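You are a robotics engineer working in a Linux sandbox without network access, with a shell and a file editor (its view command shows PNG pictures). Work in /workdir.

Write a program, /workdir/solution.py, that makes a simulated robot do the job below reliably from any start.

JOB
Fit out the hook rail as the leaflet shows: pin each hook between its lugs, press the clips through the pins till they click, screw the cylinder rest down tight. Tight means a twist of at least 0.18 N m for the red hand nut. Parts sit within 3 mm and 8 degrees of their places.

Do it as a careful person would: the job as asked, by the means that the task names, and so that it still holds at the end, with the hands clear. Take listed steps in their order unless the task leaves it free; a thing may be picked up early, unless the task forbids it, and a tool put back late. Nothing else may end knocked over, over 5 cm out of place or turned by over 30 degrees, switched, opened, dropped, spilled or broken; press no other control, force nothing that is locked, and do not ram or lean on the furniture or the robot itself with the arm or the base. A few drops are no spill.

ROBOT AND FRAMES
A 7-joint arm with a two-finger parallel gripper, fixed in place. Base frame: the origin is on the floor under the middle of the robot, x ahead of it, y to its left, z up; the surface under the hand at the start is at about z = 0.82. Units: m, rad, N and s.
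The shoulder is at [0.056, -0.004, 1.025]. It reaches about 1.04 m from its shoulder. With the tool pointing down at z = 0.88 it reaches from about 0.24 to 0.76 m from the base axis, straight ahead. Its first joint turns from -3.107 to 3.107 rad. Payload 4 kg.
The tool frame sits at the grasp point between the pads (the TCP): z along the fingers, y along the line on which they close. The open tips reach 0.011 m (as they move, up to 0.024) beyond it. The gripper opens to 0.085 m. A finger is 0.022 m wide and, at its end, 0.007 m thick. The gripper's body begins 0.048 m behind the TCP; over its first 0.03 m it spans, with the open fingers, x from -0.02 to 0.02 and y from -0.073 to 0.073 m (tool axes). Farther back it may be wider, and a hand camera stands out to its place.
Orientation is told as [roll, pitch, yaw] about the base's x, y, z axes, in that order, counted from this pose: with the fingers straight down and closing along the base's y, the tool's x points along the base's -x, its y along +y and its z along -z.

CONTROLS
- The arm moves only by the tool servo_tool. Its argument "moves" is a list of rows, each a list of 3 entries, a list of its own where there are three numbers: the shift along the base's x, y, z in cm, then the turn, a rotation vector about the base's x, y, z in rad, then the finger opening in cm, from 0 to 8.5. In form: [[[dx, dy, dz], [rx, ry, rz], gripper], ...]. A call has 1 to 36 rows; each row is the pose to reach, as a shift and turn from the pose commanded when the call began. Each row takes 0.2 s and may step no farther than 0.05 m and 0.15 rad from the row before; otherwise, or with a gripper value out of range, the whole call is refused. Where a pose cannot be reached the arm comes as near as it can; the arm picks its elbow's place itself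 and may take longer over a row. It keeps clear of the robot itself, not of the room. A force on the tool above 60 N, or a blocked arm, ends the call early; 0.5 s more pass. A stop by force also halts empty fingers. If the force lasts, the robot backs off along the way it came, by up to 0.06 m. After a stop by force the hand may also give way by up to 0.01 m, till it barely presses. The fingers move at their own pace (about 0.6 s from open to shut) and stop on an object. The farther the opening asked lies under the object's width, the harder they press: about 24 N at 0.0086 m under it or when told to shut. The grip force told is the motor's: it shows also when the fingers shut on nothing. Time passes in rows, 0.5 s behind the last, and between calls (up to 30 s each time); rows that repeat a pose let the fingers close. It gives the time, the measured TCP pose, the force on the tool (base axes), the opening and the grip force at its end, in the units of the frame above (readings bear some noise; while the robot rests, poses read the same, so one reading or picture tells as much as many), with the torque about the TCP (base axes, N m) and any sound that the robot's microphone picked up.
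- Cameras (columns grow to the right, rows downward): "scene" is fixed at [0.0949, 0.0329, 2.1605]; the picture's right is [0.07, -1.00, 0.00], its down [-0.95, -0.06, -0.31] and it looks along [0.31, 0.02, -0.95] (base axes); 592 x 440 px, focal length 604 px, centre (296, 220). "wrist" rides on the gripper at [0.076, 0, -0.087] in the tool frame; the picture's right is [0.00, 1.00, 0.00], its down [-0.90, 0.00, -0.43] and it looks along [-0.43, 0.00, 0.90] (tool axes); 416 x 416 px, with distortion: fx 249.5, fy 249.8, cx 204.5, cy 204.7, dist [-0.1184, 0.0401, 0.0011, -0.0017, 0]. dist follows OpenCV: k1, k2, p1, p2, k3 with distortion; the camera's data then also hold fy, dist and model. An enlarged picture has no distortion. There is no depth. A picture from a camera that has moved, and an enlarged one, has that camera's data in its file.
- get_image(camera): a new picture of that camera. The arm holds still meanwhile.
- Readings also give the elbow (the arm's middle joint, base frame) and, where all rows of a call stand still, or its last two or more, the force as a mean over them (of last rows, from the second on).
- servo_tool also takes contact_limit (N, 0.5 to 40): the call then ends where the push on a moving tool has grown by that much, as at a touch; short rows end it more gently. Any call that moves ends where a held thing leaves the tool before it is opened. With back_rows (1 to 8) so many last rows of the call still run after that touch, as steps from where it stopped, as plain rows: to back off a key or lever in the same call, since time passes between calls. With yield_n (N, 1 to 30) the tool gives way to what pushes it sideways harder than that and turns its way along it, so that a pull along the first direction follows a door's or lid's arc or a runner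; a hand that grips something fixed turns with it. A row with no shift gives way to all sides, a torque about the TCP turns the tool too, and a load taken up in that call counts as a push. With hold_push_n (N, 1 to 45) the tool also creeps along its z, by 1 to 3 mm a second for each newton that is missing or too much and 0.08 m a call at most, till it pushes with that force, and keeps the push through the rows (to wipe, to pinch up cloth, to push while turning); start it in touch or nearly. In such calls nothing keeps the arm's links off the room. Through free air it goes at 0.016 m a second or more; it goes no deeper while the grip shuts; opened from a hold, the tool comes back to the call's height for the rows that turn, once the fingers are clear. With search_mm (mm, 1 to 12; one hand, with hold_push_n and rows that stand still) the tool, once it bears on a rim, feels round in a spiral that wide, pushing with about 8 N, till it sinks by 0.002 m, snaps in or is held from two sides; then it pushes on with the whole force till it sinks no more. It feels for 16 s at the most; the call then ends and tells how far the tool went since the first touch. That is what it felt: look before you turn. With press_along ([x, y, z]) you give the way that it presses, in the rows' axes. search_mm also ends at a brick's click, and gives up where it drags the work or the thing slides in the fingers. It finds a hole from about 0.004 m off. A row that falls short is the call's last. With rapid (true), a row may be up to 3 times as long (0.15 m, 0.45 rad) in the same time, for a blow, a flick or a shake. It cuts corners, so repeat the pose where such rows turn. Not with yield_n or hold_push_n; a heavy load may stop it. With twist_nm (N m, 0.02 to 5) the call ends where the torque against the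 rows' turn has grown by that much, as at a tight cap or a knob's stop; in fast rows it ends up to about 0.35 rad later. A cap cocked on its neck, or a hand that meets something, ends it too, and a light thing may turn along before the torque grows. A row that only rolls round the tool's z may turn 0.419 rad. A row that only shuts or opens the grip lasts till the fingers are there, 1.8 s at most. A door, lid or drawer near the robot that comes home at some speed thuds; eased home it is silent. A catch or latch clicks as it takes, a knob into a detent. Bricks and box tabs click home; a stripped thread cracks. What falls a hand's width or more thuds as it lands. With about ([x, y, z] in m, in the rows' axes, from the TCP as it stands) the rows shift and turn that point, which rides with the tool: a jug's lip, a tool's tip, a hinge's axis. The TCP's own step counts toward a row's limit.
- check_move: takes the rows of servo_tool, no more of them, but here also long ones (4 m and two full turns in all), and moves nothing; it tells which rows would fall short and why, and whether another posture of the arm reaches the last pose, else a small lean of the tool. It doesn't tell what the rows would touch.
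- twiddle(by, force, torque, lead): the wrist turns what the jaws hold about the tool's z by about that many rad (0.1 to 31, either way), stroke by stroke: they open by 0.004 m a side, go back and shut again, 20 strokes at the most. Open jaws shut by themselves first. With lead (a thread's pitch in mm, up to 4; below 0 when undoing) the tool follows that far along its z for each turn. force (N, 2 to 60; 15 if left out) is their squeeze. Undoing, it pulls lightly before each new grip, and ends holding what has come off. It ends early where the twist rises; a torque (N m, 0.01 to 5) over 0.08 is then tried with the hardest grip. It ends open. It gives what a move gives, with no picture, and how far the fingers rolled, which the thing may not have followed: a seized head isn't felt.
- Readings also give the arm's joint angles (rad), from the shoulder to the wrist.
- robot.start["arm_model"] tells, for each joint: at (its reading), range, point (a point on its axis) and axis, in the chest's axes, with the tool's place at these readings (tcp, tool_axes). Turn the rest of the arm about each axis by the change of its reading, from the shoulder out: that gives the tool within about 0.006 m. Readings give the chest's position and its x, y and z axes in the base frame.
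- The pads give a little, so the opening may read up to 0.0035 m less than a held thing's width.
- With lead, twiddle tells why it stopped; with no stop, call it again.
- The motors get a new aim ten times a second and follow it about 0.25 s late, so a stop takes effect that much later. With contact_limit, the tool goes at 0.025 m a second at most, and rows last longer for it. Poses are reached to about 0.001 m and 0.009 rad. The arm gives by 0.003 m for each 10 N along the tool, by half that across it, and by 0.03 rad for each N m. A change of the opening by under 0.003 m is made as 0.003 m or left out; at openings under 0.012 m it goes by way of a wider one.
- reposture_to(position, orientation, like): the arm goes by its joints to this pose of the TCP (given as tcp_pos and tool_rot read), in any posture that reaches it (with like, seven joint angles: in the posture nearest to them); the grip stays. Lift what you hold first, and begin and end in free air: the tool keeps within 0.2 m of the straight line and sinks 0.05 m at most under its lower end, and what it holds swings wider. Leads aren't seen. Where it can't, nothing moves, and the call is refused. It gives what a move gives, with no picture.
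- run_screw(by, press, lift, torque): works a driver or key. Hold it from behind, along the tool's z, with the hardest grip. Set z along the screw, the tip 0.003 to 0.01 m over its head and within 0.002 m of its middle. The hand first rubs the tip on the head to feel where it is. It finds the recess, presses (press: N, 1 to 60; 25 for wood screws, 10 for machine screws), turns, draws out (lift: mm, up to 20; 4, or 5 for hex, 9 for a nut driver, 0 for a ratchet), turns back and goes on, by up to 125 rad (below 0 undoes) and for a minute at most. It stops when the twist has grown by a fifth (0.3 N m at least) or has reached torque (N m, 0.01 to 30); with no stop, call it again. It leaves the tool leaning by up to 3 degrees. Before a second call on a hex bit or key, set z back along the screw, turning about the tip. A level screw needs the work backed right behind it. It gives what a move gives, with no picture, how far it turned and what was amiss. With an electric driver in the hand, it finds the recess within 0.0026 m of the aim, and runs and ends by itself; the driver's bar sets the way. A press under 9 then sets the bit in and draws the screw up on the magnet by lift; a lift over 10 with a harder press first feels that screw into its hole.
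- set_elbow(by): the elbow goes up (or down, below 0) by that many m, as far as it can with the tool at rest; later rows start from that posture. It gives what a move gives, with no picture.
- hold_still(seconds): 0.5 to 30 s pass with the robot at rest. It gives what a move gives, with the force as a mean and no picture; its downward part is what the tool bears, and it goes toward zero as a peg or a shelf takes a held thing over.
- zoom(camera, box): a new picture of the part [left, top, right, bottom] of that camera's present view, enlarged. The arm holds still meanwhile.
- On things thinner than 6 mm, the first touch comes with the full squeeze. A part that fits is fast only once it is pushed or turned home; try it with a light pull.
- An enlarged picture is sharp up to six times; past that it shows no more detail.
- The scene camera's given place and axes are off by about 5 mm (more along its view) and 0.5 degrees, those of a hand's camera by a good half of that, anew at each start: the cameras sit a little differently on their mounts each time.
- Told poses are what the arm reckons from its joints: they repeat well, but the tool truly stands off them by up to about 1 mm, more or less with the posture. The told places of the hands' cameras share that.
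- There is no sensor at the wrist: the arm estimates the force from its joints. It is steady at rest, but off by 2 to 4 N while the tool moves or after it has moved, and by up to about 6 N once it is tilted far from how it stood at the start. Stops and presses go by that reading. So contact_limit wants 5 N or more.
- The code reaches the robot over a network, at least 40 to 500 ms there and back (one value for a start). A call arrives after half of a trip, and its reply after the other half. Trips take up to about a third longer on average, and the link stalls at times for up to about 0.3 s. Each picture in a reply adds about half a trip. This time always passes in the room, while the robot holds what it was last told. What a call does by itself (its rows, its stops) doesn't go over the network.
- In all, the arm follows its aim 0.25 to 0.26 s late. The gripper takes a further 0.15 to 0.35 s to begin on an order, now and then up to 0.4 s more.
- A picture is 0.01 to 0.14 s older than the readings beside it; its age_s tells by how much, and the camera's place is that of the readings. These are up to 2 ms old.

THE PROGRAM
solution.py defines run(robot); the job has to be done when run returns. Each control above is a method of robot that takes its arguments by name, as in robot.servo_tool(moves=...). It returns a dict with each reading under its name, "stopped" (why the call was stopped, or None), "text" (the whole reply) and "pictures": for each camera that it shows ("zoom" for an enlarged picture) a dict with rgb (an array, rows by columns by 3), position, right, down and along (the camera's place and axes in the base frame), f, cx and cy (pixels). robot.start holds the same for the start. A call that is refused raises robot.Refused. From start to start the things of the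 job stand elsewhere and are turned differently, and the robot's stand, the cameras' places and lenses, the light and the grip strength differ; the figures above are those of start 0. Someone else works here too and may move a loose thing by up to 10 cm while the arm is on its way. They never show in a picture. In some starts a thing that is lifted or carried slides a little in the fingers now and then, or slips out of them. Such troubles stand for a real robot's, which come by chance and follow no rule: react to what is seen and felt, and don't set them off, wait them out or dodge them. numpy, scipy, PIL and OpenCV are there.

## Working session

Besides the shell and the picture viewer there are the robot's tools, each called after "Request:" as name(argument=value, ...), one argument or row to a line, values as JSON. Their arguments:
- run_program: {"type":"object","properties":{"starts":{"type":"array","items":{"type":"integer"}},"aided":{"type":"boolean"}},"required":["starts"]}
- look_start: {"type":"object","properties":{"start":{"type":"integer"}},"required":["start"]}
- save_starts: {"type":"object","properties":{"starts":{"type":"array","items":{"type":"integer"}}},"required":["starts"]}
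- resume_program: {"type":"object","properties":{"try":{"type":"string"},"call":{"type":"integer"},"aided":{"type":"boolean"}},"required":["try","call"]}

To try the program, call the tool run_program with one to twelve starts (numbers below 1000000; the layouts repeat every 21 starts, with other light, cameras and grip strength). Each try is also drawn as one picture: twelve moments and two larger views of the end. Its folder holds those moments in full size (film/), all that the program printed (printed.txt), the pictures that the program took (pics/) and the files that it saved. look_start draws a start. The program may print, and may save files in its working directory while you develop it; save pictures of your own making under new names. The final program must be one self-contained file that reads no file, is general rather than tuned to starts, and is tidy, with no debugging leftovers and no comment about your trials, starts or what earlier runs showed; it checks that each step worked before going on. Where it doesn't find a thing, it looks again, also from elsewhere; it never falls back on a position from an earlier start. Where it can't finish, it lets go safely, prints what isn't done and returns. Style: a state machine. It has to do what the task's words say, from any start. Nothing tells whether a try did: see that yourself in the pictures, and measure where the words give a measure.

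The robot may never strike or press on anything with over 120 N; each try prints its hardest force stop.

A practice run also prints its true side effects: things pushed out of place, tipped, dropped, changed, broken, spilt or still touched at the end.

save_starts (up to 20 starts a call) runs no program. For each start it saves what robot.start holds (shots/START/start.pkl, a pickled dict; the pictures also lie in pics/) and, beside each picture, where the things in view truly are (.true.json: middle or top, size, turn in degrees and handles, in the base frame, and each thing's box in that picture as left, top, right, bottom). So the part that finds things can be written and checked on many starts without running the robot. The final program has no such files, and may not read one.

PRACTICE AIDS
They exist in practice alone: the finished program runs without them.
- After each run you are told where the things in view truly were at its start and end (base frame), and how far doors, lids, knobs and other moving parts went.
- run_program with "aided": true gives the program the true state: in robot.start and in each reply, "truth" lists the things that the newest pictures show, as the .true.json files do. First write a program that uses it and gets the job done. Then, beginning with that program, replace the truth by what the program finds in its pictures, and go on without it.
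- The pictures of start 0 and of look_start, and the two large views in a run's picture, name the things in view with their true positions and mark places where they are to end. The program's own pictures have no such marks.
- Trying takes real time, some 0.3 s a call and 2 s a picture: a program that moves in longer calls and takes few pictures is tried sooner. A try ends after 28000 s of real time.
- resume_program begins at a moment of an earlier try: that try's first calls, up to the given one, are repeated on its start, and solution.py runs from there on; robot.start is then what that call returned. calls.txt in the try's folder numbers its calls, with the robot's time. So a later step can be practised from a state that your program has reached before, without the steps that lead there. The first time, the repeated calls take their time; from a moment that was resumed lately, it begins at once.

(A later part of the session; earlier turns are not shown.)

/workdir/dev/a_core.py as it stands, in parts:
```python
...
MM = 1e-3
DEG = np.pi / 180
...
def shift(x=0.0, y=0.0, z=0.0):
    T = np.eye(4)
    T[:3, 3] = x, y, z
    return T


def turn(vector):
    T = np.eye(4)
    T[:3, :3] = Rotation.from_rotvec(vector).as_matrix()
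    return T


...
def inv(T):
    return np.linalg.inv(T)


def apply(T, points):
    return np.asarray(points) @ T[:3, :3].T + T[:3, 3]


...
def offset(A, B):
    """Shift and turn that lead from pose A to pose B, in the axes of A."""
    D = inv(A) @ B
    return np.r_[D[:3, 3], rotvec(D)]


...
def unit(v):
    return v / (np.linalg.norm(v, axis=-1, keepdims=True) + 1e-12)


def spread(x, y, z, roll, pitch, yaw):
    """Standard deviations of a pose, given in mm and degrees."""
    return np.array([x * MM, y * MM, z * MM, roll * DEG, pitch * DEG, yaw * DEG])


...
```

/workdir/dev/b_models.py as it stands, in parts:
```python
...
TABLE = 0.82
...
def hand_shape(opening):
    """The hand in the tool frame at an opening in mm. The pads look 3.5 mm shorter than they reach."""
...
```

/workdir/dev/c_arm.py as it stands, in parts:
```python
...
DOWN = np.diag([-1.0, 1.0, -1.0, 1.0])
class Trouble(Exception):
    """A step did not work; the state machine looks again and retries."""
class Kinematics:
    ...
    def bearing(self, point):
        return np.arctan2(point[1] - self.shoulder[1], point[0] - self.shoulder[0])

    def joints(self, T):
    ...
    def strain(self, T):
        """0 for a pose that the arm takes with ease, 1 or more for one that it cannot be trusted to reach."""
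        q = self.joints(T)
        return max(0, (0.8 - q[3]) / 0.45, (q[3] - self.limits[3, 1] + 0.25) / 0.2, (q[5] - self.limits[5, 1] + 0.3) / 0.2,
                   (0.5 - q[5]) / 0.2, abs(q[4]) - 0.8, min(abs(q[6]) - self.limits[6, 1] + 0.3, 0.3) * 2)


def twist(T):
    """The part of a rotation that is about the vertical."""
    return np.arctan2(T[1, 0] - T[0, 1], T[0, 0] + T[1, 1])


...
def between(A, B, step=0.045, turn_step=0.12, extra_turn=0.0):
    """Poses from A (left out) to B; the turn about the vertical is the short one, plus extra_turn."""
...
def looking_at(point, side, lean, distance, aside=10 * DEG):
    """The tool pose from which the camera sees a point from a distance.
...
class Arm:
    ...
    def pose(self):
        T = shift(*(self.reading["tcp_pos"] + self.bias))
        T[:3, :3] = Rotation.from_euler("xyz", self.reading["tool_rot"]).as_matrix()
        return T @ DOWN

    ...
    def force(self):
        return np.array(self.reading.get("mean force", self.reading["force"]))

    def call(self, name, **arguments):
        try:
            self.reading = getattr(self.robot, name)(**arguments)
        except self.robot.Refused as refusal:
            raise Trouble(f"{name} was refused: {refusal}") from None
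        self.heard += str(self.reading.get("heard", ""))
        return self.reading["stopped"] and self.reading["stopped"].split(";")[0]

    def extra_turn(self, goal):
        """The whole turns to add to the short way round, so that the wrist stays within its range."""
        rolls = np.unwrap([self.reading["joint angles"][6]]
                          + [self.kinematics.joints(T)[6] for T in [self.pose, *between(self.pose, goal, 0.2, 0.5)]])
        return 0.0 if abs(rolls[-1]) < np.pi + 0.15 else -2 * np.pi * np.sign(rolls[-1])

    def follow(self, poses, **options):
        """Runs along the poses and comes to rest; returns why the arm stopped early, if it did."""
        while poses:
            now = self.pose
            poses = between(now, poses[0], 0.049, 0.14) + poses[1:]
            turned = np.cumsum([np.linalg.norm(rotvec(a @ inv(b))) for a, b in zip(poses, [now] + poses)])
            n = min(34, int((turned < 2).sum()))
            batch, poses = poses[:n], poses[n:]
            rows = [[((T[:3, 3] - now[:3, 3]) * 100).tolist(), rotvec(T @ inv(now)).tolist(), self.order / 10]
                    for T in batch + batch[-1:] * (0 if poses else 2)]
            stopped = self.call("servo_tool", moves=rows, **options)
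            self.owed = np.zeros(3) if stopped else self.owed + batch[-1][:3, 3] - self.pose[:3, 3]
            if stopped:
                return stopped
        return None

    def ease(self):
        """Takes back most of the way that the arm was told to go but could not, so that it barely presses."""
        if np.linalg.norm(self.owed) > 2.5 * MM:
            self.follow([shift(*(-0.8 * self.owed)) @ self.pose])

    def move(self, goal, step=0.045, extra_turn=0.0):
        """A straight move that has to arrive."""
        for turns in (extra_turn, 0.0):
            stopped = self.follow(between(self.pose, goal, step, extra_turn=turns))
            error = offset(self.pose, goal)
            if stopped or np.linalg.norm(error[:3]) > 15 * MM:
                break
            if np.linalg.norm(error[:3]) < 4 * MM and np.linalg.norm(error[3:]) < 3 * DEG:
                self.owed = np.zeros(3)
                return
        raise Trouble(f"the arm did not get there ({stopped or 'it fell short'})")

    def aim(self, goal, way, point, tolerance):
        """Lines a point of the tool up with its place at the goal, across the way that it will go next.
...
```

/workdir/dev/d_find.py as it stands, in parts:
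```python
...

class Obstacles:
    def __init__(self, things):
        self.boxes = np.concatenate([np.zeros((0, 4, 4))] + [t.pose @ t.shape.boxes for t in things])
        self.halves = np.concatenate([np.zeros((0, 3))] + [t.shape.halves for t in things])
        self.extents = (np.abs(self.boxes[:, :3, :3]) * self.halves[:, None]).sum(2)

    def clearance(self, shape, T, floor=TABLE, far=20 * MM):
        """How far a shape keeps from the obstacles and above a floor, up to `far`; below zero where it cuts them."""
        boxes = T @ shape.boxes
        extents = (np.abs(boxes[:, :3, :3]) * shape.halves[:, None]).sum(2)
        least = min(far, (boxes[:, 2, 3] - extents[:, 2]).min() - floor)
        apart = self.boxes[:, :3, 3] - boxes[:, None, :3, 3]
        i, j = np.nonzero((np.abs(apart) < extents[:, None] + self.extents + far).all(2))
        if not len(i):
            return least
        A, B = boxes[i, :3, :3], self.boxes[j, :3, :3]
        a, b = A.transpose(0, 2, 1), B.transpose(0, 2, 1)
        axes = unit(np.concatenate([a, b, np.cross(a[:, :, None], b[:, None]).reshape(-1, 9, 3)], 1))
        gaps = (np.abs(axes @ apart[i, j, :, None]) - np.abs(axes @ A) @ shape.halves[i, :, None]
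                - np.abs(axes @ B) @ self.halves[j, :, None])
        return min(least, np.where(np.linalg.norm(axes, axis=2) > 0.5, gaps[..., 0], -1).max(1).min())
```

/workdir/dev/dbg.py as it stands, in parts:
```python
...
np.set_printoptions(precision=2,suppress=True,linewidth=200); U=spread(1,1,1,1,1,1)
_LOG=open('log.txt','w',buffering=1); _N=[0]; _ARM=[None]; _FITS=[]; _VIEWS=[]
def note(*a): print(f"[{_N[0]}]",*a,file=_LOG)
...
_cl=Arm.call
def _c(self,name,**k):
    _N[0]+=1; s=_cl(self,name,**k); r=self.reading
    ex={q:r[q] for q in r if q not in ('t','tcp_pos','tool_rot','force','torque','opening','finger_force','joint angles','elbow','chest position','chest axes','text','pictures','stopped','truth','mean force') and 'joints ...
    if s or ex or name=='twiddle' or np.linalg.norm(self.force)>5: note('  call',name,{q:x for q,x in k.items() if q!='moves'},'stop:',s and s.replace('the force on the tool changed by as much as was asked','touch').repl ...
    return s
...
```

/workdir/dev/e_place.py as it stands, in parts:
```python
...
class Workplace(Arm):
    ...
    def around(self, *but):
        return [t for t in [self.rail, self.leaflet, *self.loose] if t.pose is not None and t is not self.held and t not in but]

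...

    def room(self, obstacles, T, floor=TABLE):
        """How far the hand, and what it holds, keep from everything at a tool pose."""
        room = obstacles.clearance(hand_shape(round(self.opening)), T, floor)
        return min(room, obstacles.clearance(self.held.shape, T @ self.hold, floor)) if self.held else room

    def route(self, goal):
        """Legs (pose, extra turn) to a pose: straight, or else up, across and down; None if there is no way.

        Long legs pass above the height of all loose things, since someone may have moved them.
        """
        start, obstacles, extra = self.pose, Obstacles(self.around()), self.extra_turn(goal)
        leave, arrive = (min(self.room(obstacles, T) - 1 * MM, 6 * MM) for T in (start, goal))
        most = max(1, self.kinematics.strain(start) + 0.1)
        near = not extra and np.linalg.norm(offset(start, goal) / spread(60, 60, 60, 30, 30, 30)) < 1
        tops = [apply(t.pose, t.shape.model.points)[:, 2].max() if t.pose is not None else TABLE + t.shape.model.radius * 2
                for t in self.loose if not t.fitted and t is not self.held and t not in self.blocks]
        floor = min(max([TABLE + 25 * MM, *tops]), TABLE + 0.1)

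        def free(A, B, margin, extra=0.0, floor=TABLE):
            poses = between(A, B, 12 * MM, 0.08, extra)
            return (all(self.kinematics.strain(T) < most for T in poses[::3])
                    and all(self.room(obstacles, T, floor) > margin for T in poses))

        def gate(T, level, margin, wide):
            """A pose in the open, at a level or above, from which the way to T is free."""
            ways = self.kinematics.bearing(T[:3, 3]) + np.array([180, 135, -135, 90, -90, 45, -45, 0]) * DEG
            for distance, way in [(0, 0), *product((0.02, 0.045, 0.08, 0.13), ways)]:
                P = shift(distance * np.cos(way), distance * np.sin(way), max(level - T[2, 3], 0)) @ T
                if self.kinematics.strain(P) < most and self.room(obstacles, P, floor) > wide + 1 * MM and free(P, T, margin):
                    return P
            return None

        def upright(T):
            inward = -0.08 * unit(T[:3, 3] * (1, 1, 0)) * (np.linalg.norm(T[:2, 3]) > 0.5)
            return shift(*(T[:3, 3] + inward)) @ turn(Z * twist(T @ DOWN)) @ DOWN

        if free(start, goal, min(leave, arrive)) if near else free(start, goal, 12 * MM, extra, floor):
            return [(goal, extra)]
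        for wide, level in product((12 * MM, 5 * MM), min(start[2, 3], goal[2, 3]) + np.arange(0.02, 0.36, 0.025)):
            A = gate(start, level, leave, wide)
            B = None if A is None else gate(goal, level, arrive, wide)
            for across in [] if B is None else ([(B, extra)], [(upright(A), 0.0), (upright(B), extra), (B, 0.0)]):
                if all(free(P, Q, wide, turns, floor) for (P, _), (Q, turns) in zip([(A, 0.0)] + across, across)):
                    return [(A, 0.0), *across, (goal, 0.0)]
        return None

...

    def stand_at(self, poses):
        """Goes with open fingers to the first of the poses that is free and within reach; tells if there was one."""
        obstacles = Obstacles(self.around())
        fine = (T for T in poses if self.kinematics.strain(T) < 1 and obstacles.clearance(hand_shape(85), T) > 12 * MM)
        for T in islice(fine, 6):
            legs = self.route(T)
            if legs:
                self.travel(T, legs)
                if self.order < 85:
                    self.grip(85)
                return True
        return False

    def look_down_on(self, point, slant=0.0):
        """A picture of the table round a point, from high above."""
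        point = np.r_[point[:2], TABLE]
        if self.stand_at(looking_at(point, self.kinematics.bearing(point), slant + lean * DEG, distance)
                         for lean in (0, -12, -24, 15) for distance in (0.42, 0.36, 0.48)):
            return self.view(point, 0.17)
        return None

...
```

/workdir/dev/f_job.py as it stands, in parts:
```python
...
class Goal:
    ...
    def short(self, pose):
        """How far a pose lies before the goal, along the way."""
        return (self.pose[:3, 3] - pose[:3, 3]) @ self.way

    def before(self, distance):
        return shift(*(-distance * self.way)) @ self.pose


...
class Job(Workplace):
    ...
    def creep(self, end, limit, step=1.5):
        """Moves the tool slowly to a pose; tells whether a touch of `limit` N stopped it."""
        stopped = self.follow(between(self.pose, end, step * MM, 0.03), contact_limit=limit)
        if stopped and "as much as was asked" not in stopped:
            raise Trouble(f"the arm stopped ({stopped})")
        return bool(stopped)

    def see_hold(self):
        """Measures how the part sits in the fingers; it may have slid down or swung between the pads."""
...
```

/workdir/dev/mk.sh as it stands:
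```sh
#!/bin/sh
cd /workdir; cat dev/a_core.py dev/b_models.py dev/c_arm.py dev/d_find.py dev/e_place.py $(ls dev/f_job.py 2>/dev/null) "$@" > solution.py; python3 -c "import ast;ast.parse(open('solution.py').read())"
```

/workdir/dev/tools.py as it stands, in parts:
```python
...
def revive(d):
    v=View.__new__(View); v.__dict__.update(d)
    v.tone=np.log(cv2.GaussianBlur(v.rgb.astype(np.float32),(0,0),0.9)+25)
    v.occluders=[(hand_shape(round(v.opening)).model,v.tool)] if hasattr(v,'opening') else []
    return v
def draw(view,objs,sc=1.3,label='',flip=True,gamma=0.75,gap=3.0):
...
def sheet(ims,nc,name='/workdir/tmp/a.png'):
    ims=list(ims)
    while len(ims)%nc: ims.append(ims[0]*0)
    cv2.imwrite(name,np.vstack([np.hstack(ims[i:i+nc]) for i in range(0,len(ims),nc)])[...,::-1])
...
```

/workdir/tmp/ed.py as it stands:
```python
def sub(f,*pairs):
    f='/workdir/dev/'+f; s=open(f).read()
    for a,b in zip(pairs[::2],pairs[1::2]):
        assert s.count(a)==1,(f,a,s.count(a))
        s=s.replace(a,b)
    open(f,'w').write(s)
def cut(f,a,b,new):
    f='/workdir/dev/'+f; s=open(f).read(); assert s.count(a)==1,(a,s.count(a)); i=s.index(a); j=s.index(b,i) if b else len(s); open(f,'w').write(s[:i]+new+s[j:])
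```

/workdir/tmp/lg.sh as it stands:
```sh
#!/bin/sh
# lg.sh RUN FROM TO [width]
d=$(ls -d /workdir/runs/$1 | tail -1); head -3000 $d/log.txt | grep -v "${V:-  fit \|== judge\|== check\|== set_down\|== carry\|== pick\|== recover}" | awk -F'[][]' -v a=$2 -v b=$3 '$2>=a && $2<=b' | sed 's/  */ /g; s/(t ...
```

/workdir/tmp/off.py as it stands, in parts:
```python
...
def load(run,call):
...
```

```bash
cd /workdir && V="  fit \|== \|call servo_tool {}" tmp/lg.sh 027_start8 30 400 112 | cut -c1-112
```

```text
[32] mount [ 1.03 -0.68 -5.51 -0.19 -0.22 -0.2 ] rail [ 643.23 -238.64 819.39 -0.02 0.09 -134.86] missing ['righ
[42] seat miss [ 658.19 14.35 839.46 -0.06 0.26 -133.76] fitted False
[42] grasp [[0, -8, 68], 12, 0.3, -90, ('lean', 12), ('depth', 18)] gap 24 slant 12 0.1 s
[49] hold change [-0.52 -0.05 -0.37 -0.59 0.56 -0.25] w 12.0 grip 31.6 q 0.84
[52] hold change [-0.34 -0.24 0.16 -0.38 0.35 -0.87] w 12.0 grip 32.0 q 0.89
[59] {'cl': 5} stop: row 25: touch {} F [0.9 0. 1.9] w 12.0
[59] part vs goal [ 0.15 -0.22 -1.18 -0.12 -0.12 -0.02]
[68] seat miss [-0.59 0.16 -1.15 -0.22 -0.13 -0.48] fitted True
[76] seat miss [ 473.63 -416.92 830.25 141.57 8.5 -95.84] fitted False
[76] !! TROUBLE there is no way to take the left pin
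[83] seat miss [ 473.51 -417.03 829.7 136.16 8.49 -95.57] fitted False
[83] grasp [[19, 0, 0], 10.0, 3, 180, 135, 0, 0, 3.5] gap 22 slant 9 0.8 s
[95] hold change [-0.14 1.12 0.03 0.16 -0.32 -0.3 ] w 9.7 grip 32.1 q 0.64
[95] goal cost 30
[99] hold change [ 0.05 -0.03 3.44 -0.58 -3.09 -0.55] w 9.7 grip 31.7 q 0.58
[99] goal cost 30
[102] part vs goal [ 0.61 -2.46 2.96 -0.19 0.12 -0.12]
[112] seat miss [ 362.55 -234.47 829.85 178.62 8.67 -90.09] fitted False
[112] grasp [[19, 0, 0], 10.0, 3.6, 0, 180, 45, 7.8, 3.2] gap 22 slant 54 1.3 s
[122] hold change [-0.44 0.12 0.34 -0.53 0.43 -0.42] w 9.9 grip 32.1 q 0.67
[122] goal cost 20
[126] hold change [-0.1 0.06 0.03 -0.17 0.52 -0.62] w 9.9 grip 32.1 q 0.67
[126] goal cost 20
[129] {'cl': 5} stop: row 12: touch {} F [1.64 0.47 6.98] w 9.9
[129] part vs goal [-0.62 -0.09 0.58 0.29 -0.02 0.01]
[137] seat miss [ 368.25 -244.58 829.69 25.42 -89.36 33.74] fitted False
[137] grasp [[19, 0, 0], 10.0, 3.6, 180, 0, -35, -7.8, 3.2] gap 22 slant 54 4.6 s
[148] hold change [-0.35 -0.3 -0.02 0.96 0.09 0.34] w 9.9 grip 31.7 q 0.7
[148] goal cost 10
[152] hold change [-0.21 -0.03 0.16 0.06 -0.49 0.08] w 9.9 grip 31.6 q 0.6
[152] goal cost 10
[159] {'cl': 5} stop: row 11: touch {} F [1.6 1.2 1.9] w 9.9
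[159] part vs goal [ 0.39 -0.11 -1.29 0.02 0.38 0.37]
[169] seat miss [ 351.73 -246.6 825.88 -2.77 2.72 1.37] fitted False
[169] grasp [[-4.9, 0.0, 0.0], 22.0, 2.2, 0, 10, -3, 10, 2] gap 34 slant 7 0.8 s
[179] hold change [-0.82 0.1 0.73 -1.29 -0.6 0.34] w 22.1 grip 31.9 q 0.76
[180] !! TROUBLE the arm did not get there (stopped in row 3: the held thing left the tool)
[190] seat miss [ 327.85 -245.67 825.48 -0.58 2.1 6.67] fitted False
[190] grasp [[-4.9, 0.0, 0.0], 22.0, 1.5, 0, 0, 0, 8, 3] gap 34 slant 2 0.7 s
[199] hold change [-1.86 0.18 1.77 -0.4 -0.66 0.48] w 22.1 grip 31.5 q 0.74
[199] goal cost 10
[205] hold change [-0.13 0. 0.1 0.04 0.18 0.01] w 22.1 grip 31.4 q 0.65
[205] goal cost 10
[209] part vs goal [ 0.23 0.34 -2.98 0.2 0.09 0.01]
[218] seat miss [ 377.16 -230.13 826.05 3.25 2.65 -119.61] fitted False
[218] grasp [[-4.9, 0.0, 0.0], 22.0, 1.5, 0, -5, 0, 8, 3] gap 34 slant 3 1.7 s
[230] hold change [-2.08 -0.4 3.15 1.11 -1.56 -0.42] w 21.6 grip 32.1 q 0.62
[230] goal cost 10
[233] !! TROUBLE the arm did not get there (stopped in row 8: the held thing left the tool)
[241] seat miss [ 357.16 -219.24 825.79 0.78 1.94 89.38] fitted False
[241] grasp [[-4.9, 0.0, 0.0], 22.0, 1.5, 0, 0, 0, 8, 3] gap 34 slant 2 0.8 s
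[250] hold change [-0.62 -0.36 0.59 -0.22 0.27 -0.59] w 22.1 grip 31.8 q 0.68
[250] goal cost 10
[254] hold change [-0.52 -0.02 0.87 0.79 -0.91 0.06] w 22.1 grip 31.6 q 0.73
[254] goal cost 10
[257] part vs goal [-0.29 0.17 -2.36 -0.04 0.24 0.06]
[266] seat miss [ 349.84 -245.81 825.52 -0.5 2.32 0.05] fitted False
[266] grasp [[-4.9, 0.0, 0.0], 22.0, 1.5, 0, 0, 0, 8, 3] gap 34 slant 2 0.8 s
[275] hold change [-1.73 0.49 1.47 -0.07 -0.76 0.58] w 22.1 grip 32.1 q 0.74
[275] goal cost 10
[277] hold change [-0.14 0.02 0.19 -0.77 -0.06 -0.01] w 22.1 grip 31.9 q 0.69
[277] goal cost 10
[279] part vs goal [ 0.52 -0.04 -3.38 0.18 -0.14 -0.06]
[288] seat miss [ 349.5 -246.2 825.2 -0.55 1.92 -0.03] fitted False
[288] grasp [[-4.9, 0.0, 0.0], 22.0, 1.5, 0, 0, 0, 8, 3] gap 34 slant 2 0.5 s
[298] hold change [-0.87 -0.39 0.62 -0.07 -0.32 -0.02] w 21.6 grip 31.1 q 0.73
[298] goal cost 10
[300] hold change [-0.44 -0. 0.52 -0.53 -0.17 0.04] w 21.6 grip 32.0 q 0.74
[300] goal cost 10
[306] part vs goal [-0.14 -0.02 -3.36 -0. -0.34 -0.15]
[315] seat miss [ 348.4 -246.25 825.8 0.24 1.89 -0.13] fitted False
[315] grasp [[-4.9, 0.0, 0.0], 22.0, 1.5, 0, 0, -3, 8, 3] gap 34 slant 1 0.8 s
[324] hold change [-2.47 -0.11 2.66 -0.26 -1.07 0.67] w 22.1 grip 30.8 q 0.72
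[324] goal cost 10
[326] hold change [-0.17 0.02 0.19 -0.14 -0.03 -0.05] w 22.1 grip 31.8 q 0.69
[326] goal cost 10
[331] part vs goal [ 0.29 0.38 -3.15 0.09 -0.19 -0.01]
[340] seat miss [ 349.3 -245.84 825.25 -1.23 1.88 -0.07] fitted False
[340] grasp [[-4.9, 0.0, 0.0], 22.0, 1.5, 0, 0, 0, 8, 3] gap 34 slant 2 0.6 s
[352] hold change [-0.67 0.25 0.79 -0.71 -0.23 0.35] w 22.1 grip 31.7 q 0.74
[352] goal cost 10
[354] hold change [-0.43 0.04 0.51 -0.34 -0.22 0.03] w 22.1 grip 32.0 q 0.74
[354] goal cost 10
[358] part vs goal [ 0.9 0.06 -3.17 0.1 -0.25 -0.34]
[367] seat miss [ 350. -246.34 825.61 -0.72 2.17 -0.23] fitted False
```

```bash
cd /workdir && for s in 1 3 4; do echo "### $s"; V="  fit \|== \|call servo_tool {}\|seat miss.*False\|touch" tmp/lg.sh 027_start$s 30 440 112 | awk '!/hold change/ || ($0 ~ /hold change/ && (gsub(/[][]/," ") && ($4*$4+$5*$5+$6*$6>4 || $7*$7+$8*$8+$9*$9>9)))' | grep -v "fell short" | sed 's/  */ /g'| cut -c1-100; done
```

```text
### 1
[34] mount [-1.24 2.92 3.57 0.22 0.11 0.02] rail [346.32 465.92 819.89 0. 0.02 -45.01] missing ['rig
[41] grasp [[0, -8, 68], 12, 0.0, -90, ('lean', 0), ('depth', 18)] gap 24 slant 0 0.1 s
[58] part vs goal [ 0. 0.29 -1.28 0.31 0.24 -0.12]
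[71] seat miss [-0.48 1.12 -0.04 0.08 -0.01 -0.89] fitted True
[78] grasp [[-4.9, 0.0, 0.0], 22.0, 1.0, 0, 0, -3, 10, 4.5] gap 34 slant 3 0.5 s
 92 hold change -0.53 0.07 -0.05 0.69 2.97 -0.75 w 21.6 grip 41.5 q 0.79
[95] {'cl': 10} F [-2.3 3.3 -5.6] w 21.6
[96] {'cl': 10} F [-4.38 9.63 -5.18] w 21.6
[96] part vs goal [ 1.11 0.48 -0.16 0.17 0.5 0.23]
[107] seat miss [-0.51 0.26 0.13 -3.31 0.45 0.09] fitted True
[114] grasp [[0.0, 9.4, 37.8], 21.3, 0.1, 180, 0, -7, 8, 15] gap 33 slant 7 0.0 s
[130] part vs goal [ 0.04 0.46 0.66 0.08 -0.21 -0.29]
[150] seat miss [-1.17 -0.51 -0.43 -2.44 0.88 0.38] fitted True
[158] grasp [[0, -5, 37], 12, 0.0, -90, ('lean', 0), ('depth', 11)] gap 24 slant 0 0.0 s
[176] part vs goal [-0.08 -0.29 -0.41 -0.45 0. 0.12]
[184] seat miss [ 0.3 -0.3 -0.22 -0.15 -0.18 0.4 ] fitted True
[191] grasp [[-4.9, 0.0, 0.0], 22.0, 1.7, 0, -5, -3, 10, 3] gap 29 slant 20 0.6 s
[199] {'cl': 15} stop: row 5: the held thing left the tool {} F [ 0.7 -0.3 -2.9] w 0.0
[199] !! TROUBLE the arm stopped (stopped in row 5: the held thing left the tool)
[213] swivel q [ 1.28 0.25 1.32 2.24 -1.01 0.83 -1.4 ] model [ 0.19 0.11 0. 2.23 -0.74 0.57 -1.72]
[222] grasp [[19, 0, 0], 10.0, 3.0, 0, 60, 35, 6.5, 4.5] gap 17 slant 48 4.0 s
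[231] goal cost 30
[235] goal cost 30
[239] part vs goal [ 0.81 1.26 -1.02 0.11 0.33 -0.19]
[249] grasp [[-4.9, 0.0, 0.0], 22.0, 1.7, 0, 0, -3, 10, 3] gap 34 slant 1 0.3 s
[265] {'cl': 10} F [ 4.4 -0.4 -2.7] w 22.1
[266] {'cl': 10} F [ 8.56 -4.97 -3.18] w 22.1
[266] part vs goal [ 0.53 -0.08 -0.35 -0.28 0.51 -0.5 ]
[276] seat miss [-0.45 0.44 -0.22 -1.32 0.54 -0.3 ] fitted True
[283] grasp [[0.0, 9.4, 37.8], 21.3, 0.1, 180, 0, -7, 8, 15] gap 33 slant 7 0.0 s
[302] part vs goal [-0.09 0.21 0.48 -0.02 0.13 0.36]
[315] seat miss [-0.62 -1.05 0.13 -2.04 -0.15 0.1 ] fitted True
[322] grasp [[0.0, -33.9, 12.0], 3.2, 0.0, 180, ('lean', 0), ('depth', 6.5)] gap 15 slant 0 0.0 s
[347] part vs goal [-0.51 0.02 6.58 -0.04 0.22 0.23]
[348] !! TROUBLE the cylinder rest stuck 7 mm before its seat
 350 hold change 0.48 0.02 5.63 -1.05 0.96 -0.08 w 3.6 grip 38.6 q 0.84
[356] part vs goal [ 0.16 -0.29 0.71 -0.24 0.12 -0.11]
[364] seat miss [-0.25 0.11 -0.29 -0.07 -0.14 -0.52] fitted True
[371] grasp [[0, 0, 14], 26.5, 0.5, 0, 0, -15, ('depth', 5.5)] gap 38 slant 14 0.1 s
[382] goal cost 10
[385] !! TROUBLE the arm did not get there (stopped in row 15: the held thing left the tool)
[440] swivel q [ 0.25 0.75 -1.73 1.31 0.95 1.66 -0.68] model [ 1.03 0.23 0. 1.34 0. 1.3 -0. ]
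### 3
[36] mount [-0.95 0.41 2.97 -0.16 0.17 -0.16] rail [624.24 185.63 820.33 0.01 0.07 -89.95] missing [
[47] grasp [[0, -8, 68], 12, 0.0, -90, ('lean', 0), ('depth', 18)] gap 24 slant 0 0.0 s
 54 hold change -0.27 -0.22 13.62 -0. 1.02 -0.38 w 12.0 grip 34.0 q 0.9
[61] part vs goal [-0.21 -0.4 -1.47 -0. 0.1 -0.43]
[68] seat miss [ 0.07 -0.01 -0.66 -0.02 -0.09 -0.62] fitted True
[76] grasp [[-4.9, 0.0, 0.0], 22.0, 1.0, 0, 0, -3, 10, 4.5] gap 34 slant 3 0.9 s
[96] part vs goal [-31.2 -0.78 -0.24 -0.1 0.25 0.01]
[97] !! TROUBLE the left pin stuck 31 mm before its seat
[99] goal cost 10
 105 hold change -0.62 0.04 0.61 -0.07 3.76 0.23 w 21.6 grip 33.9 q 0.72
[105] goal cost 10
[108] part vs goal [ 0.13 -0.37 -1.83 -0.22 -0.09 0.23]
[117] grasp [[-4.9, 0.0, 0.0], 22.0, 1.0, 0, 0, -3, 10, 4.5] gap 34 slant 1 0.2 s
 126 hold change -2.23 0.05 1.93 0.02 -0.58 -0.31 w 21.6 grip 33.7 q 0.7
[136] part vs goal [-30.46 -0.35 -0.35 0.17 0.32 0.37]
[137] !! TROUBLE the left pin stuck 30 mm before its seat
[147] part vs goal [-31.08 -0.44 0.25 0.31 0.55 0.16]
[148] !! TROUBLE the left pin stuck 31 mm before its seat
[157] {'cl': 10} F [ 5.39 9.43 -1.76] w 21.6
[157] part vs goal [ 1.04 -0.23 -0.83 0.39 0.36 0.15]
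[172] seat miss [-0.69 0.13 -0.23 -2.6 0.22 0.08] fitted True
[178] grasp [[0.0, 9.4, 37.8], 21.3, 0.1, 180, 0, -7, 8, 15] gap 33 slant 7 0.0 s
[197] {'cl': 5} F [-0.76 0.4 4.97] w 21.1
[197] part vs goal [-0.06 0.75 0.24 0.34 0.3 0.27]
[216] seat miss [-0.82 -0.01 -0.3 -2.57 0.2 0.14] fitted True
[225] grasp [[0, -5, 37], 12, 0.0, -90, ('lean', 0), ('depth', 11)] gap 24 slant 0 0.0 s
[244] part vs goal [-0.13 -0.03 -0.04 -0.09 0.39 -0.07]
[256] seat miss [-0.61 -0.01 0.25 -0.23 -0.22 0.17] fitted True
[263] grasp [[-4.9, 0.0, 0.0], 22.0, 1.0, 0, 0, -3, 10, 4.5] gap 34 slant 3 0.3 s
[279] {'cl': 10} F [ 1.2 -5.6 1.9] w 21.6
[280] {'cl': 10} F [ -0.73 -10.88 0.58] w 21.6
[280] part vs goal [ 0.63 -0.11 0.03 0.32 0.43 -0.32]
[291] seat miss [-0.77 0.05 0.33 -3.6 -0.64 0.09] fitted True
[298] grasp [[0.0, 9.4, 37.8], 21.3, 0.1, 180, 0, -7, 8, 15] gap 33 slant 7 0.0 s
[315] part vs goal [ 0.41 -0.58 0.54 -0.09 0.01 -0.05]
[329] seat miss [-0.05 -0.58 -0.13 -1.94 -0.15 -0.27] fitted True
[336] grasp [[0.0, -33.9, 12.0], 3.2, 0.0, 0, ('lean', 0), ('depth', 6.5)] gap 15 slant 0 0.0 s
[353] part vs goal [ 0.05 0.19 -0.2 -0.1 -0.14 0.04]
[360] seat miss [-0.09 0.08 -0.26 -0.22 -0.11 -0.22] fitted True
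[369] grasp [[0, 0, 14], 26.5, 0.0, 300, 0, 0, ('depth', 5.5)] gap 38 slant 1 0.1 s
[373] !! TROUBLE the hand nut is no longer where it was
[389] !! TROUBLE there is no way to take the hand nut
[400] !! TROUBLE there is no way to take the hand nut
[419] !! TROUBLE there is no way to take the hand nut
[430] !! TROUBLE there is no way to take the hand nut
### 4
[35] mount [ 1.95 -4.35 1.26 0.09 -0.05 0.33] rail [674.41 -65.52 820.04 0.01 -0.09 -90.09] missing 
[47] grasp [[0, -8, 68], 12, 0.0, -90, ('lean', 0), ('depth', 18)] gap 24 slant 0 0.0 s
[62] part vs goal [-0.56 0.05 -1.46 -0.28 -0.09 0.01]
[69] seat miss [ 0.01 0.27 -0.3 0.09 -0.01 -0.59] fitted True
[86] !! TROUBLE there is no way to take the left pin
[92] grasp [[19, 0, 0], 10.0, 3.6, 0, 345, 45, 7.8, 3.2] gap 17 slant 52 1.9 s
[102] goal cost 20
[107] goal cost 20
[111] part vs goal [ 0.82 -0.16 -0.37 0.12 -0.22 0.22]
[122] grasp [[19, 0, 0], 10.0, 3.6, 0, 0, 45, 7.8, 3.2] gap 22 slant 45 5.5 s
[132] goal cost 10
[137] goal cost 10
[139] part vs goal [-0.39 0.16 -0.81 -0.21 -0.16 -0.27]
[148] grasp [[-4.9, 0.0, 0.0], 22.0, 1.7, 0, 0, -3, 10, 3] gap 34 slant 1 0.2 s
[170] {'cl': 10} F [ 0.2 5.9 -0.8] w 21.6
[171] {'cl': 10} F [-0.07 10.07 -1.05] w 21.6
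[171] part vs goal [ 1.18 -0.29 -0.2 -0.23 0.31 0.08]
[187] seat miss [-0.89 0.23 0.43 -2.84 0.87 0.44] fitted True
[193] grasp [[0.0, 9.4, 37.8], 21.3, 0.1, 180, 0, -7, 8, 15] gap 33 slant 7 0.0 s
[209] part vs goal [-0.25 0.25 0.38 0.01 0.14 -0.25]
[228] seat miss [-0.28 -0.62 -0.4 -2.86 -0.04 0.09] fitted True
[241] grasp [[0, -5, 37], 12, 0.0, -90, ('lean', 0), ('depth', 11)] gap 24 slant 0 0.0 s
[256] part vs goal [-0.15 -0.38 -0.91 0.01 -0.19 0.29]
[266] seat miss [-0.06 0. -0.11 -0.1 0.1 0.02] fitted True
[273] grasp [[-4.9, 0.0, 0.0], 22.0, 1.0, 0, 0, -3, 10, 4.5] gap 34 slant 3 0.8 s
 281 hold change -2.02 0.4 1.81 -0.52 -0.38 0.47 w 21.6 grip 38.6 q 0.76
[289] part vs goal [-30.58 0.29 -0.28 -0.16 0.45 -0.48]
[290] !! TROUBLE the right pin stuck 31 mm before its seat
[298] {'cl': 10} F [ 1.77 -8.93 -3.55] w 21.6
[298] part vs goal [ 1.09 -0.3 -0.76 -0.44 0.52 0.11]
[308] seat miss [-0.63 -0.23 -0.39 3.99 -0.57 0.17] fitted True
[314] grasp [[0.0, 9.4, 37.8], 21.3, 0.1, 180, 0, -7, 8, 15] gap 33 slant 7 0.0 s
[334] part vs goal [ 0.01 -0.2 0.07 -0.01 -0.37 -0.16]
[356] seat miss [-0.49 -1.17 -0.31 -3.31 0.05 -0.95] fitted True
[363] grasp [[0.0, -33.9, 12.0], 3.2, 0.0, 0, ('lean', 0), ('depth', 6.5)] gap 15 slant 0 0.0 s
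[366] !! TROUBLE the cylinder rest is no longer where it was
[375] grasp [[-24.5, -35.9, 12.0], 3.2, 0.8, 189.5, ('lean', 0), ('depth', 6.5)] gap 15 slant 0 0.0 
[395] part vs goal [-0.34 0.19 -0.41 0.2 -0.1 0.07]
[407] seat miss [-0.58 -0.39 -0.09 -0.49 -0.86 -0.01] fitted True
[418] grasp [[0, 0, 14], 26.5, 0.5, 60, 0, 15, ('depth', 5.5)] gap 38 slant 15 0.1 s
[431] goal cost 10
[437] goal cost 10
```

```bash
cd /workdir && python3 - <<'EOF'
import pickle
for r,a,b in (('027_start2',118,170),('027_start1',378,440),('027_start1',190,222)):
    print(r,[v['n'] for v in pickle.load(open(f'runs/{r}/data.pkl','rb'))['views'] if a<v['n']<b])
EOF
cat > tmp/show.py <<'EOF'
# usage: show.py nc scale run n1 n2- ... run n...   (suffix '-' = no overlay)
exec(open('/workdir/dev/tools.py').read())
ims=[]
for a in sys.argv[3:]:
    if '_' in a:
        D=pickle.load(open(f'/workdir/runs/{a}/data.pkl','rb')); V={v['n']:v for v in D['views']}; continue
    n=min(V,key=lambda k:abs(k-int(a.rstrip('-')))); fs=[f for f in D['fits'] if n in f[0] and f[1] not in (None,'PADS')]
    fs=[f for f in fs if f[0]==fs[-1][0] and f[1]==fs[-1][1]] if a[-1]!='-' else []
    fs=[max(fs,key=lambda f:f[4])] if len(fs)==16 else fs[-1:]
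    ims.append(draw(revive(V[n]),[(globals()[f[1]].model,f[3]) for f in fs],float(sys.argv[2]),f'{n} '+' '.join(f'{f[1]} {f[4]:.2f}' for f in fs),gap=5))
sheet(ims,int(sys.argv[1]))
EOF
python3 tmp/show.py 4 0.85 027_start2 121 125 147 152- 027_start1 382 390 395 400
```

```text
027_start2 [121, 125, 150, 152, 154, 156, 158, 160]
027_start1 [382, 389, 391, 393, 396, 399, 401, 403, 405, 407, 409, 411, 413, 415, 417, 419, 421, 423, 425, 427]
027_start1 [191, 195, 205, 208, 211, 214, 217, 220]
```

View /workdir/tmp/a.png

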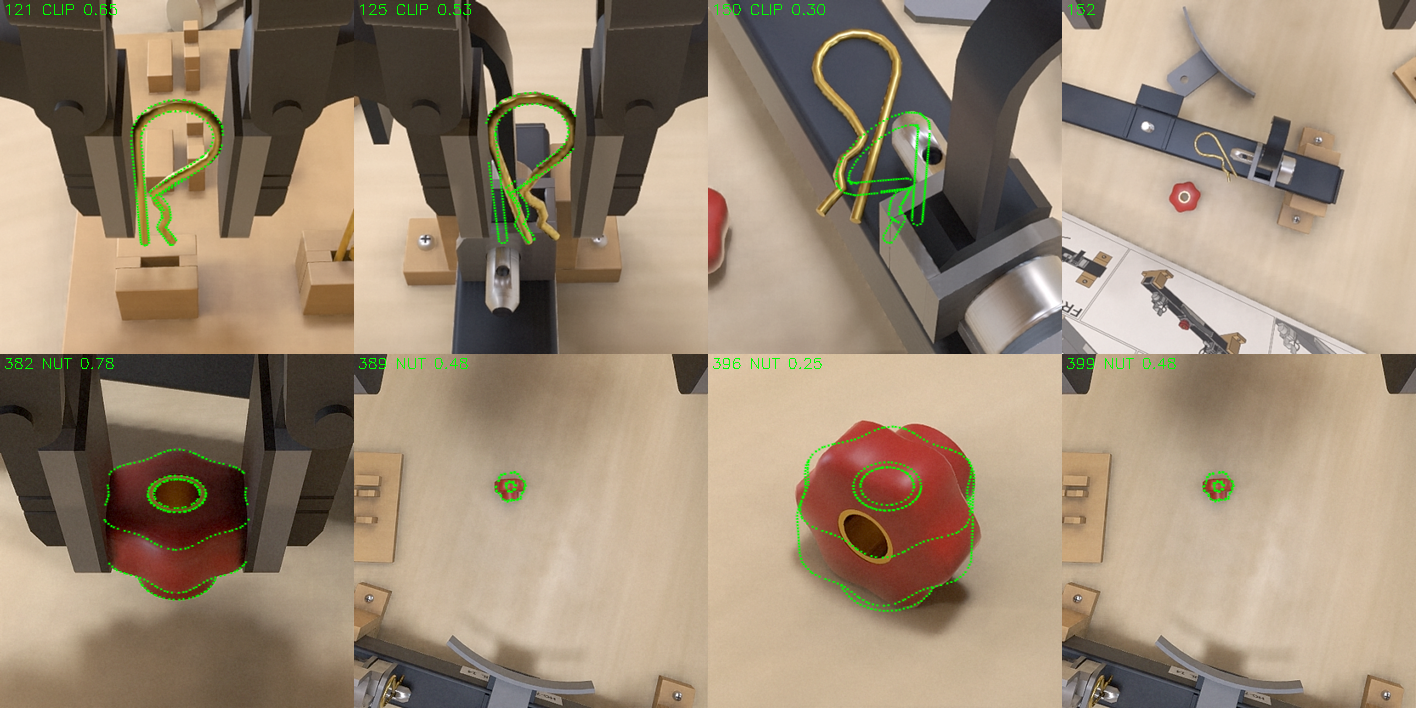

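```bash
cd /workdir && cat > tmp/t.py <<'EOF'
exec(open('/workdir/tmp/ed.py').read())
sub('c_arm.py',
'''                   (0.5 - q[5]) / 0.2, abs(q[4])''','''                   (0.5 - q[5]) / 0.2, (0.13 - q[1]) / 0.1, abs(q[4])''',
'''        return self.reading["stopped"] and self.reading["stopped"].split(";")[0]
''','''        stopped = self.reading["stopped"] or next((key for key in self.reading if "out of reach" in key), None)
        return stopped and stopped.split(";")[0]
''',
'''        for turns in (extra_turn, 0.0):''','''        for turns in (self.extra_turn(self.pose, goal, then) if then is not None else 0.0, 0.0):''',
'''    def move(self, goal, step=0.045, extra_turn=0.0):
        """A straight move that has to arrive."""''','''    def move(self, goal, step=0.045, then=None):
        """A straight move that has to arrive; given the pose that comes `then`, it may turn the long way round."""''')
cut('c_arm.py','    def extra_turn(self','    def follow','''    def extra_turn(self, *path):
        """The whole turns to add to the short way along a path from here, so that the wrist stays within its range."""
        poses = [path[0]] + [T for A, B in zip(path, path[1:]) for T in between(A, B, 0.2, 0.5)]
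        rolls = np.unwrap([self.reading["joint angles"][6]] + [self.kinematics.joints(T)[6] for T in poses])
        return 0.0 if abs(rolls[-1]) < np.pi + 0.15 else -2 * np.pi * np.sign(rolls[-1])

''')
cut('e_place.py','    def route(self','    def stand_at','''    def route(self, goal):
        """Legs to a pose: straight, or else up, across and down; None if there is no way.

        Long legs pass above the height of all loose things, since someone may have moved them. A leg is a pose
        and whether the wrist may turn the long way round to it.
        """
        start, obstacles = self.pose, Obstacles(self.around())
        leave, arrive = (min(self.room(obstacles, T) - 1 * MM, 6 * MM) for T in (start, goal))
        most = max(1, self.kinematics.strain(start) + 0.1, self.kinematics.strain(goal) + 0.1)
        tops = [apply(t.pose, t.shape.model.points)[:, 2].max() if t.pose is not None else TABLE + t.shape.model.radius * 2
                for t in self.loose if not t.fitted and t is not self.held and t not in self.blocks]
        floor = min(max([TABLE + 25 * MM, *tops]), TABLE + 0.1)

        def free(A, B, margin, floor=None, turning=False):
            poses = between(A, B, 12 * MM, 0.08, self.extra_turn(A, B, goal) if turning else 0.0)
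            return (all(self.kinematics.strain(T) < most for T in poses[::3])
                    and all(self.room(obstacles, T, floor) > margin for T in poses))

        def gate(T, level, margin, wide):
            """A pose in the open, at a level or above, from which the way to T is free."""
            ways = self.kinematics.bearing(T[:3, 3]) + np.array([180, 135, -135, 90, -90, 45, -45, 0]) * DEG
            for distance, way in [(0, 0), *product((0.02, 0.045, 0.08, 0.13), ways)]:
                P = shift(distance * np.cos(way), distance * np.sin(way), max(level - T[2, 3], 0)) @ T
                if self.kinematics.strain(P) < most and self.room(obstacles, P, floor) > wide + 1 * MM and free(P, T, margin):
                    return P
            return None

        def upright(T, radius):
            return shift(*(unit(T[:3, 3] * (1, 1, 0)) * radius + Z * T[2, 3])) @ turn(Z * twist(T @ DOWN)) @ DOWN

        near = np.linalg.norm(offset(start, goal) / spread(60, 60, 60, 30, 30, 30)) < 1 and not self.extra_turn(start, goal)
        if free(start, goal, min(leave, arrive)) if near else free(start, goal, 12 * MM, floor, True):
            return [(goal, not near)]
        for wide, level in product((12 * MM, 5 * MM), min(start[2, 3], goal[2, 3]) + np.arange(0.02, 0.36, 0.025)):
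            A = gate(start, level, leave, wide)
            B = None if A is None else gate(goal, level, arrive, wide)
            if B is None:
                continue
            for across in [[(B, True)]] + [[(upright(A, r), False), (upright(B, r), True), (B, False)] for r in (0.54, 0.62, 0.47)]:
                if all(free(P, Q, wide, floor, turning) for (P, _), (Q, turning) in zip([(A, False)] + across, across)):
                    return [(A, False), *across, (goal, False)]
        return None

    def travel(self, goal, legs=None):
        legs = legs or self.route(goal)
        if legs is None:
            raise Trouble("there is no free way for the hand")
        for k, (T, turning) in enumerate(legs, 1):
            if abs(self.reading["joint angles"][2]) > 0.9:
                self.call("set_elbow", by=0.4)
            if np.linalg.norm(offset(self.pose, T) / spread(1.5, 1.5, 1.5, 1, 1, 1)) > 1 or (turning and len(legs) > 1):
                self.move(T, 0.03 if k == len(legs) > 1 else 0.045, goal if turning else None)

''')
sub('e_place.py','def room(self, obstacles, T, floor=TABLE):','def room(self, obstacles, T, floor=None):',
'''        if self.stand_at(looking_at(point, self.kinematics.bearing(point), slant + lean * DEG, distance)
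                         for lean in (0, -12, -24, 15) for distance in (0.42, 0.36, 0.48)):''',
'''        if self.stand_at(looking_at(point, self.kinematics.bearing(point) + side * DEG, slant + lean * DEG, distance)
                         for lean in (0, -12, 12, -24, 24) for side in (0, 60, -60) for distance in (0.42, 0.36, 0.31)):''',
'''        fine = (T for T in poses if self.kinematics.strain(T) < 1 and obstacles.clearance(hand_shape(85), T) > 12 * MM)''',
'''        fine = (T for T in poses if self.kinematics.strain(T) < 1 and abs(self.kinematics.joints(T)[6]) < 2.9
                and obstacles.clearance(hand_shape(85), T) > 12 * MM)''')
sub('d_find.py','''class Obstacles:
    def __init__(self, things):
''','''class Obstacles:
    def __init__(self, things, floor=TABLE):
        self.floor = floor
''','T, floor=TABLE, far=20 * MM):','T, floor=None, far=20 * MM):',
'''        least = min(far, (boxes[:, 2, 3] - extents[:, 2]).min() - floor)''','''        least = min(far, (boxes[:, 2, 3] - extents[:, 2]).min() - (self.floor if floor is None else floor))''')
sub('dbg.py',"    _N[0]+=1; s=_cl(self,name,**k); r=self.reading\n","""    if time.time()-_T0>3000 or _N[0]>2500: raise SystemError('watchdog')
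    _N[0]+=1; q0=np.array(self.reading['joint angles']); s=_cl(self,name,**k); r=self.reading
    if name=='set_elbow' or (s and 'out of reach' in s): note('  joints',q0,'->',np.array(r['joint angles']),'model',self.kinematics.joints(self.pose))
""","_LOG=open(","""import signal
_T0=time.time()
def _alarm(*a): raise SystemError('watchdog alarm')
try: signal.signal(signal.SIGALRM,_alarm); signal.alarm(3300)
except Exception as e: print('no alarm',e)
_LOG=open(""")
EOF
python3 tmp/t.py; grep -n "== set_down left pin\|== pick hand nut" runs/027_start3/log.txt | head -6; cat > tmp/x.py <<'EOF'
def EXPERIMENT(j):
    goal,tool=j.goal,inv(j.hold); start=goal.before(goal.run)@tool
    def st(m): print(m,(offset(goal.pose,j.pose@j.hold)/U).round(1),'F',(j.force@goal.pose[:3,:3]).round(1),round(j.opening,1),round(j.reading['t']))
    j.creep(start,6,4); j.aim(start,goal.way,apply(j.hold,j.step.lead),0.3)
    side=goal.pose[:3,1]
    for k,(dy,dz) in enumerate([(0,0),(-1,-0.5),(1,-0.5),(0,-1.5),(0,1.5),(-1,-0.5),(1,-0.5),(0,-1.5)]):
        s=shift(*(side*dy*MM+Z*dz*MM))@start
        j.aim(s,goal.way,apply(j.hold,j.step.lead),0.3)
        t=j.creep(shift(*(goal.way*(goal.short(j.pose@j.hold)-12*MM)))@j.pose,8); st(f'{dy} {dz} touch {t}')
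        if t:
            if k<5:
                base=j.pose; ring=[shift(*(goal.way*min(1+i*.7,7)*MM+(side*np.cos(i*.8)+Z*np.sin(i*.8))*min(.5+.15*i,2.2)*MM))@base for i in range(24)]
                r=j.follow(ring); st(f'   wiggle {r}')
            else:
                r=j.call('servo_tool',moves=[[[0,0,0],[0,0,0],0]]*3,hold_push_n=10,search_mm=2,press_along=goal.way.tolist()); st(f'   search {r}'); print('    ',[l for l in j.reading['text'].split('\n') if 'search' in l or 'touch' in l][:2])
            j.ease()
        j.creep(start,25,3); j.see_hold(); tool=inv(j.hold); start=goal.before(goal.run)@tool
EOF
```

```text
101:[91] == set_down left pin t 197
143:[105] == set_down left pin t 226
190:[133] == set_down left pin t 284
230:[140] == set_down left pin t 296
270:[152] == set_down left pin t 317
557:[369] == pick hand nut t 756
```

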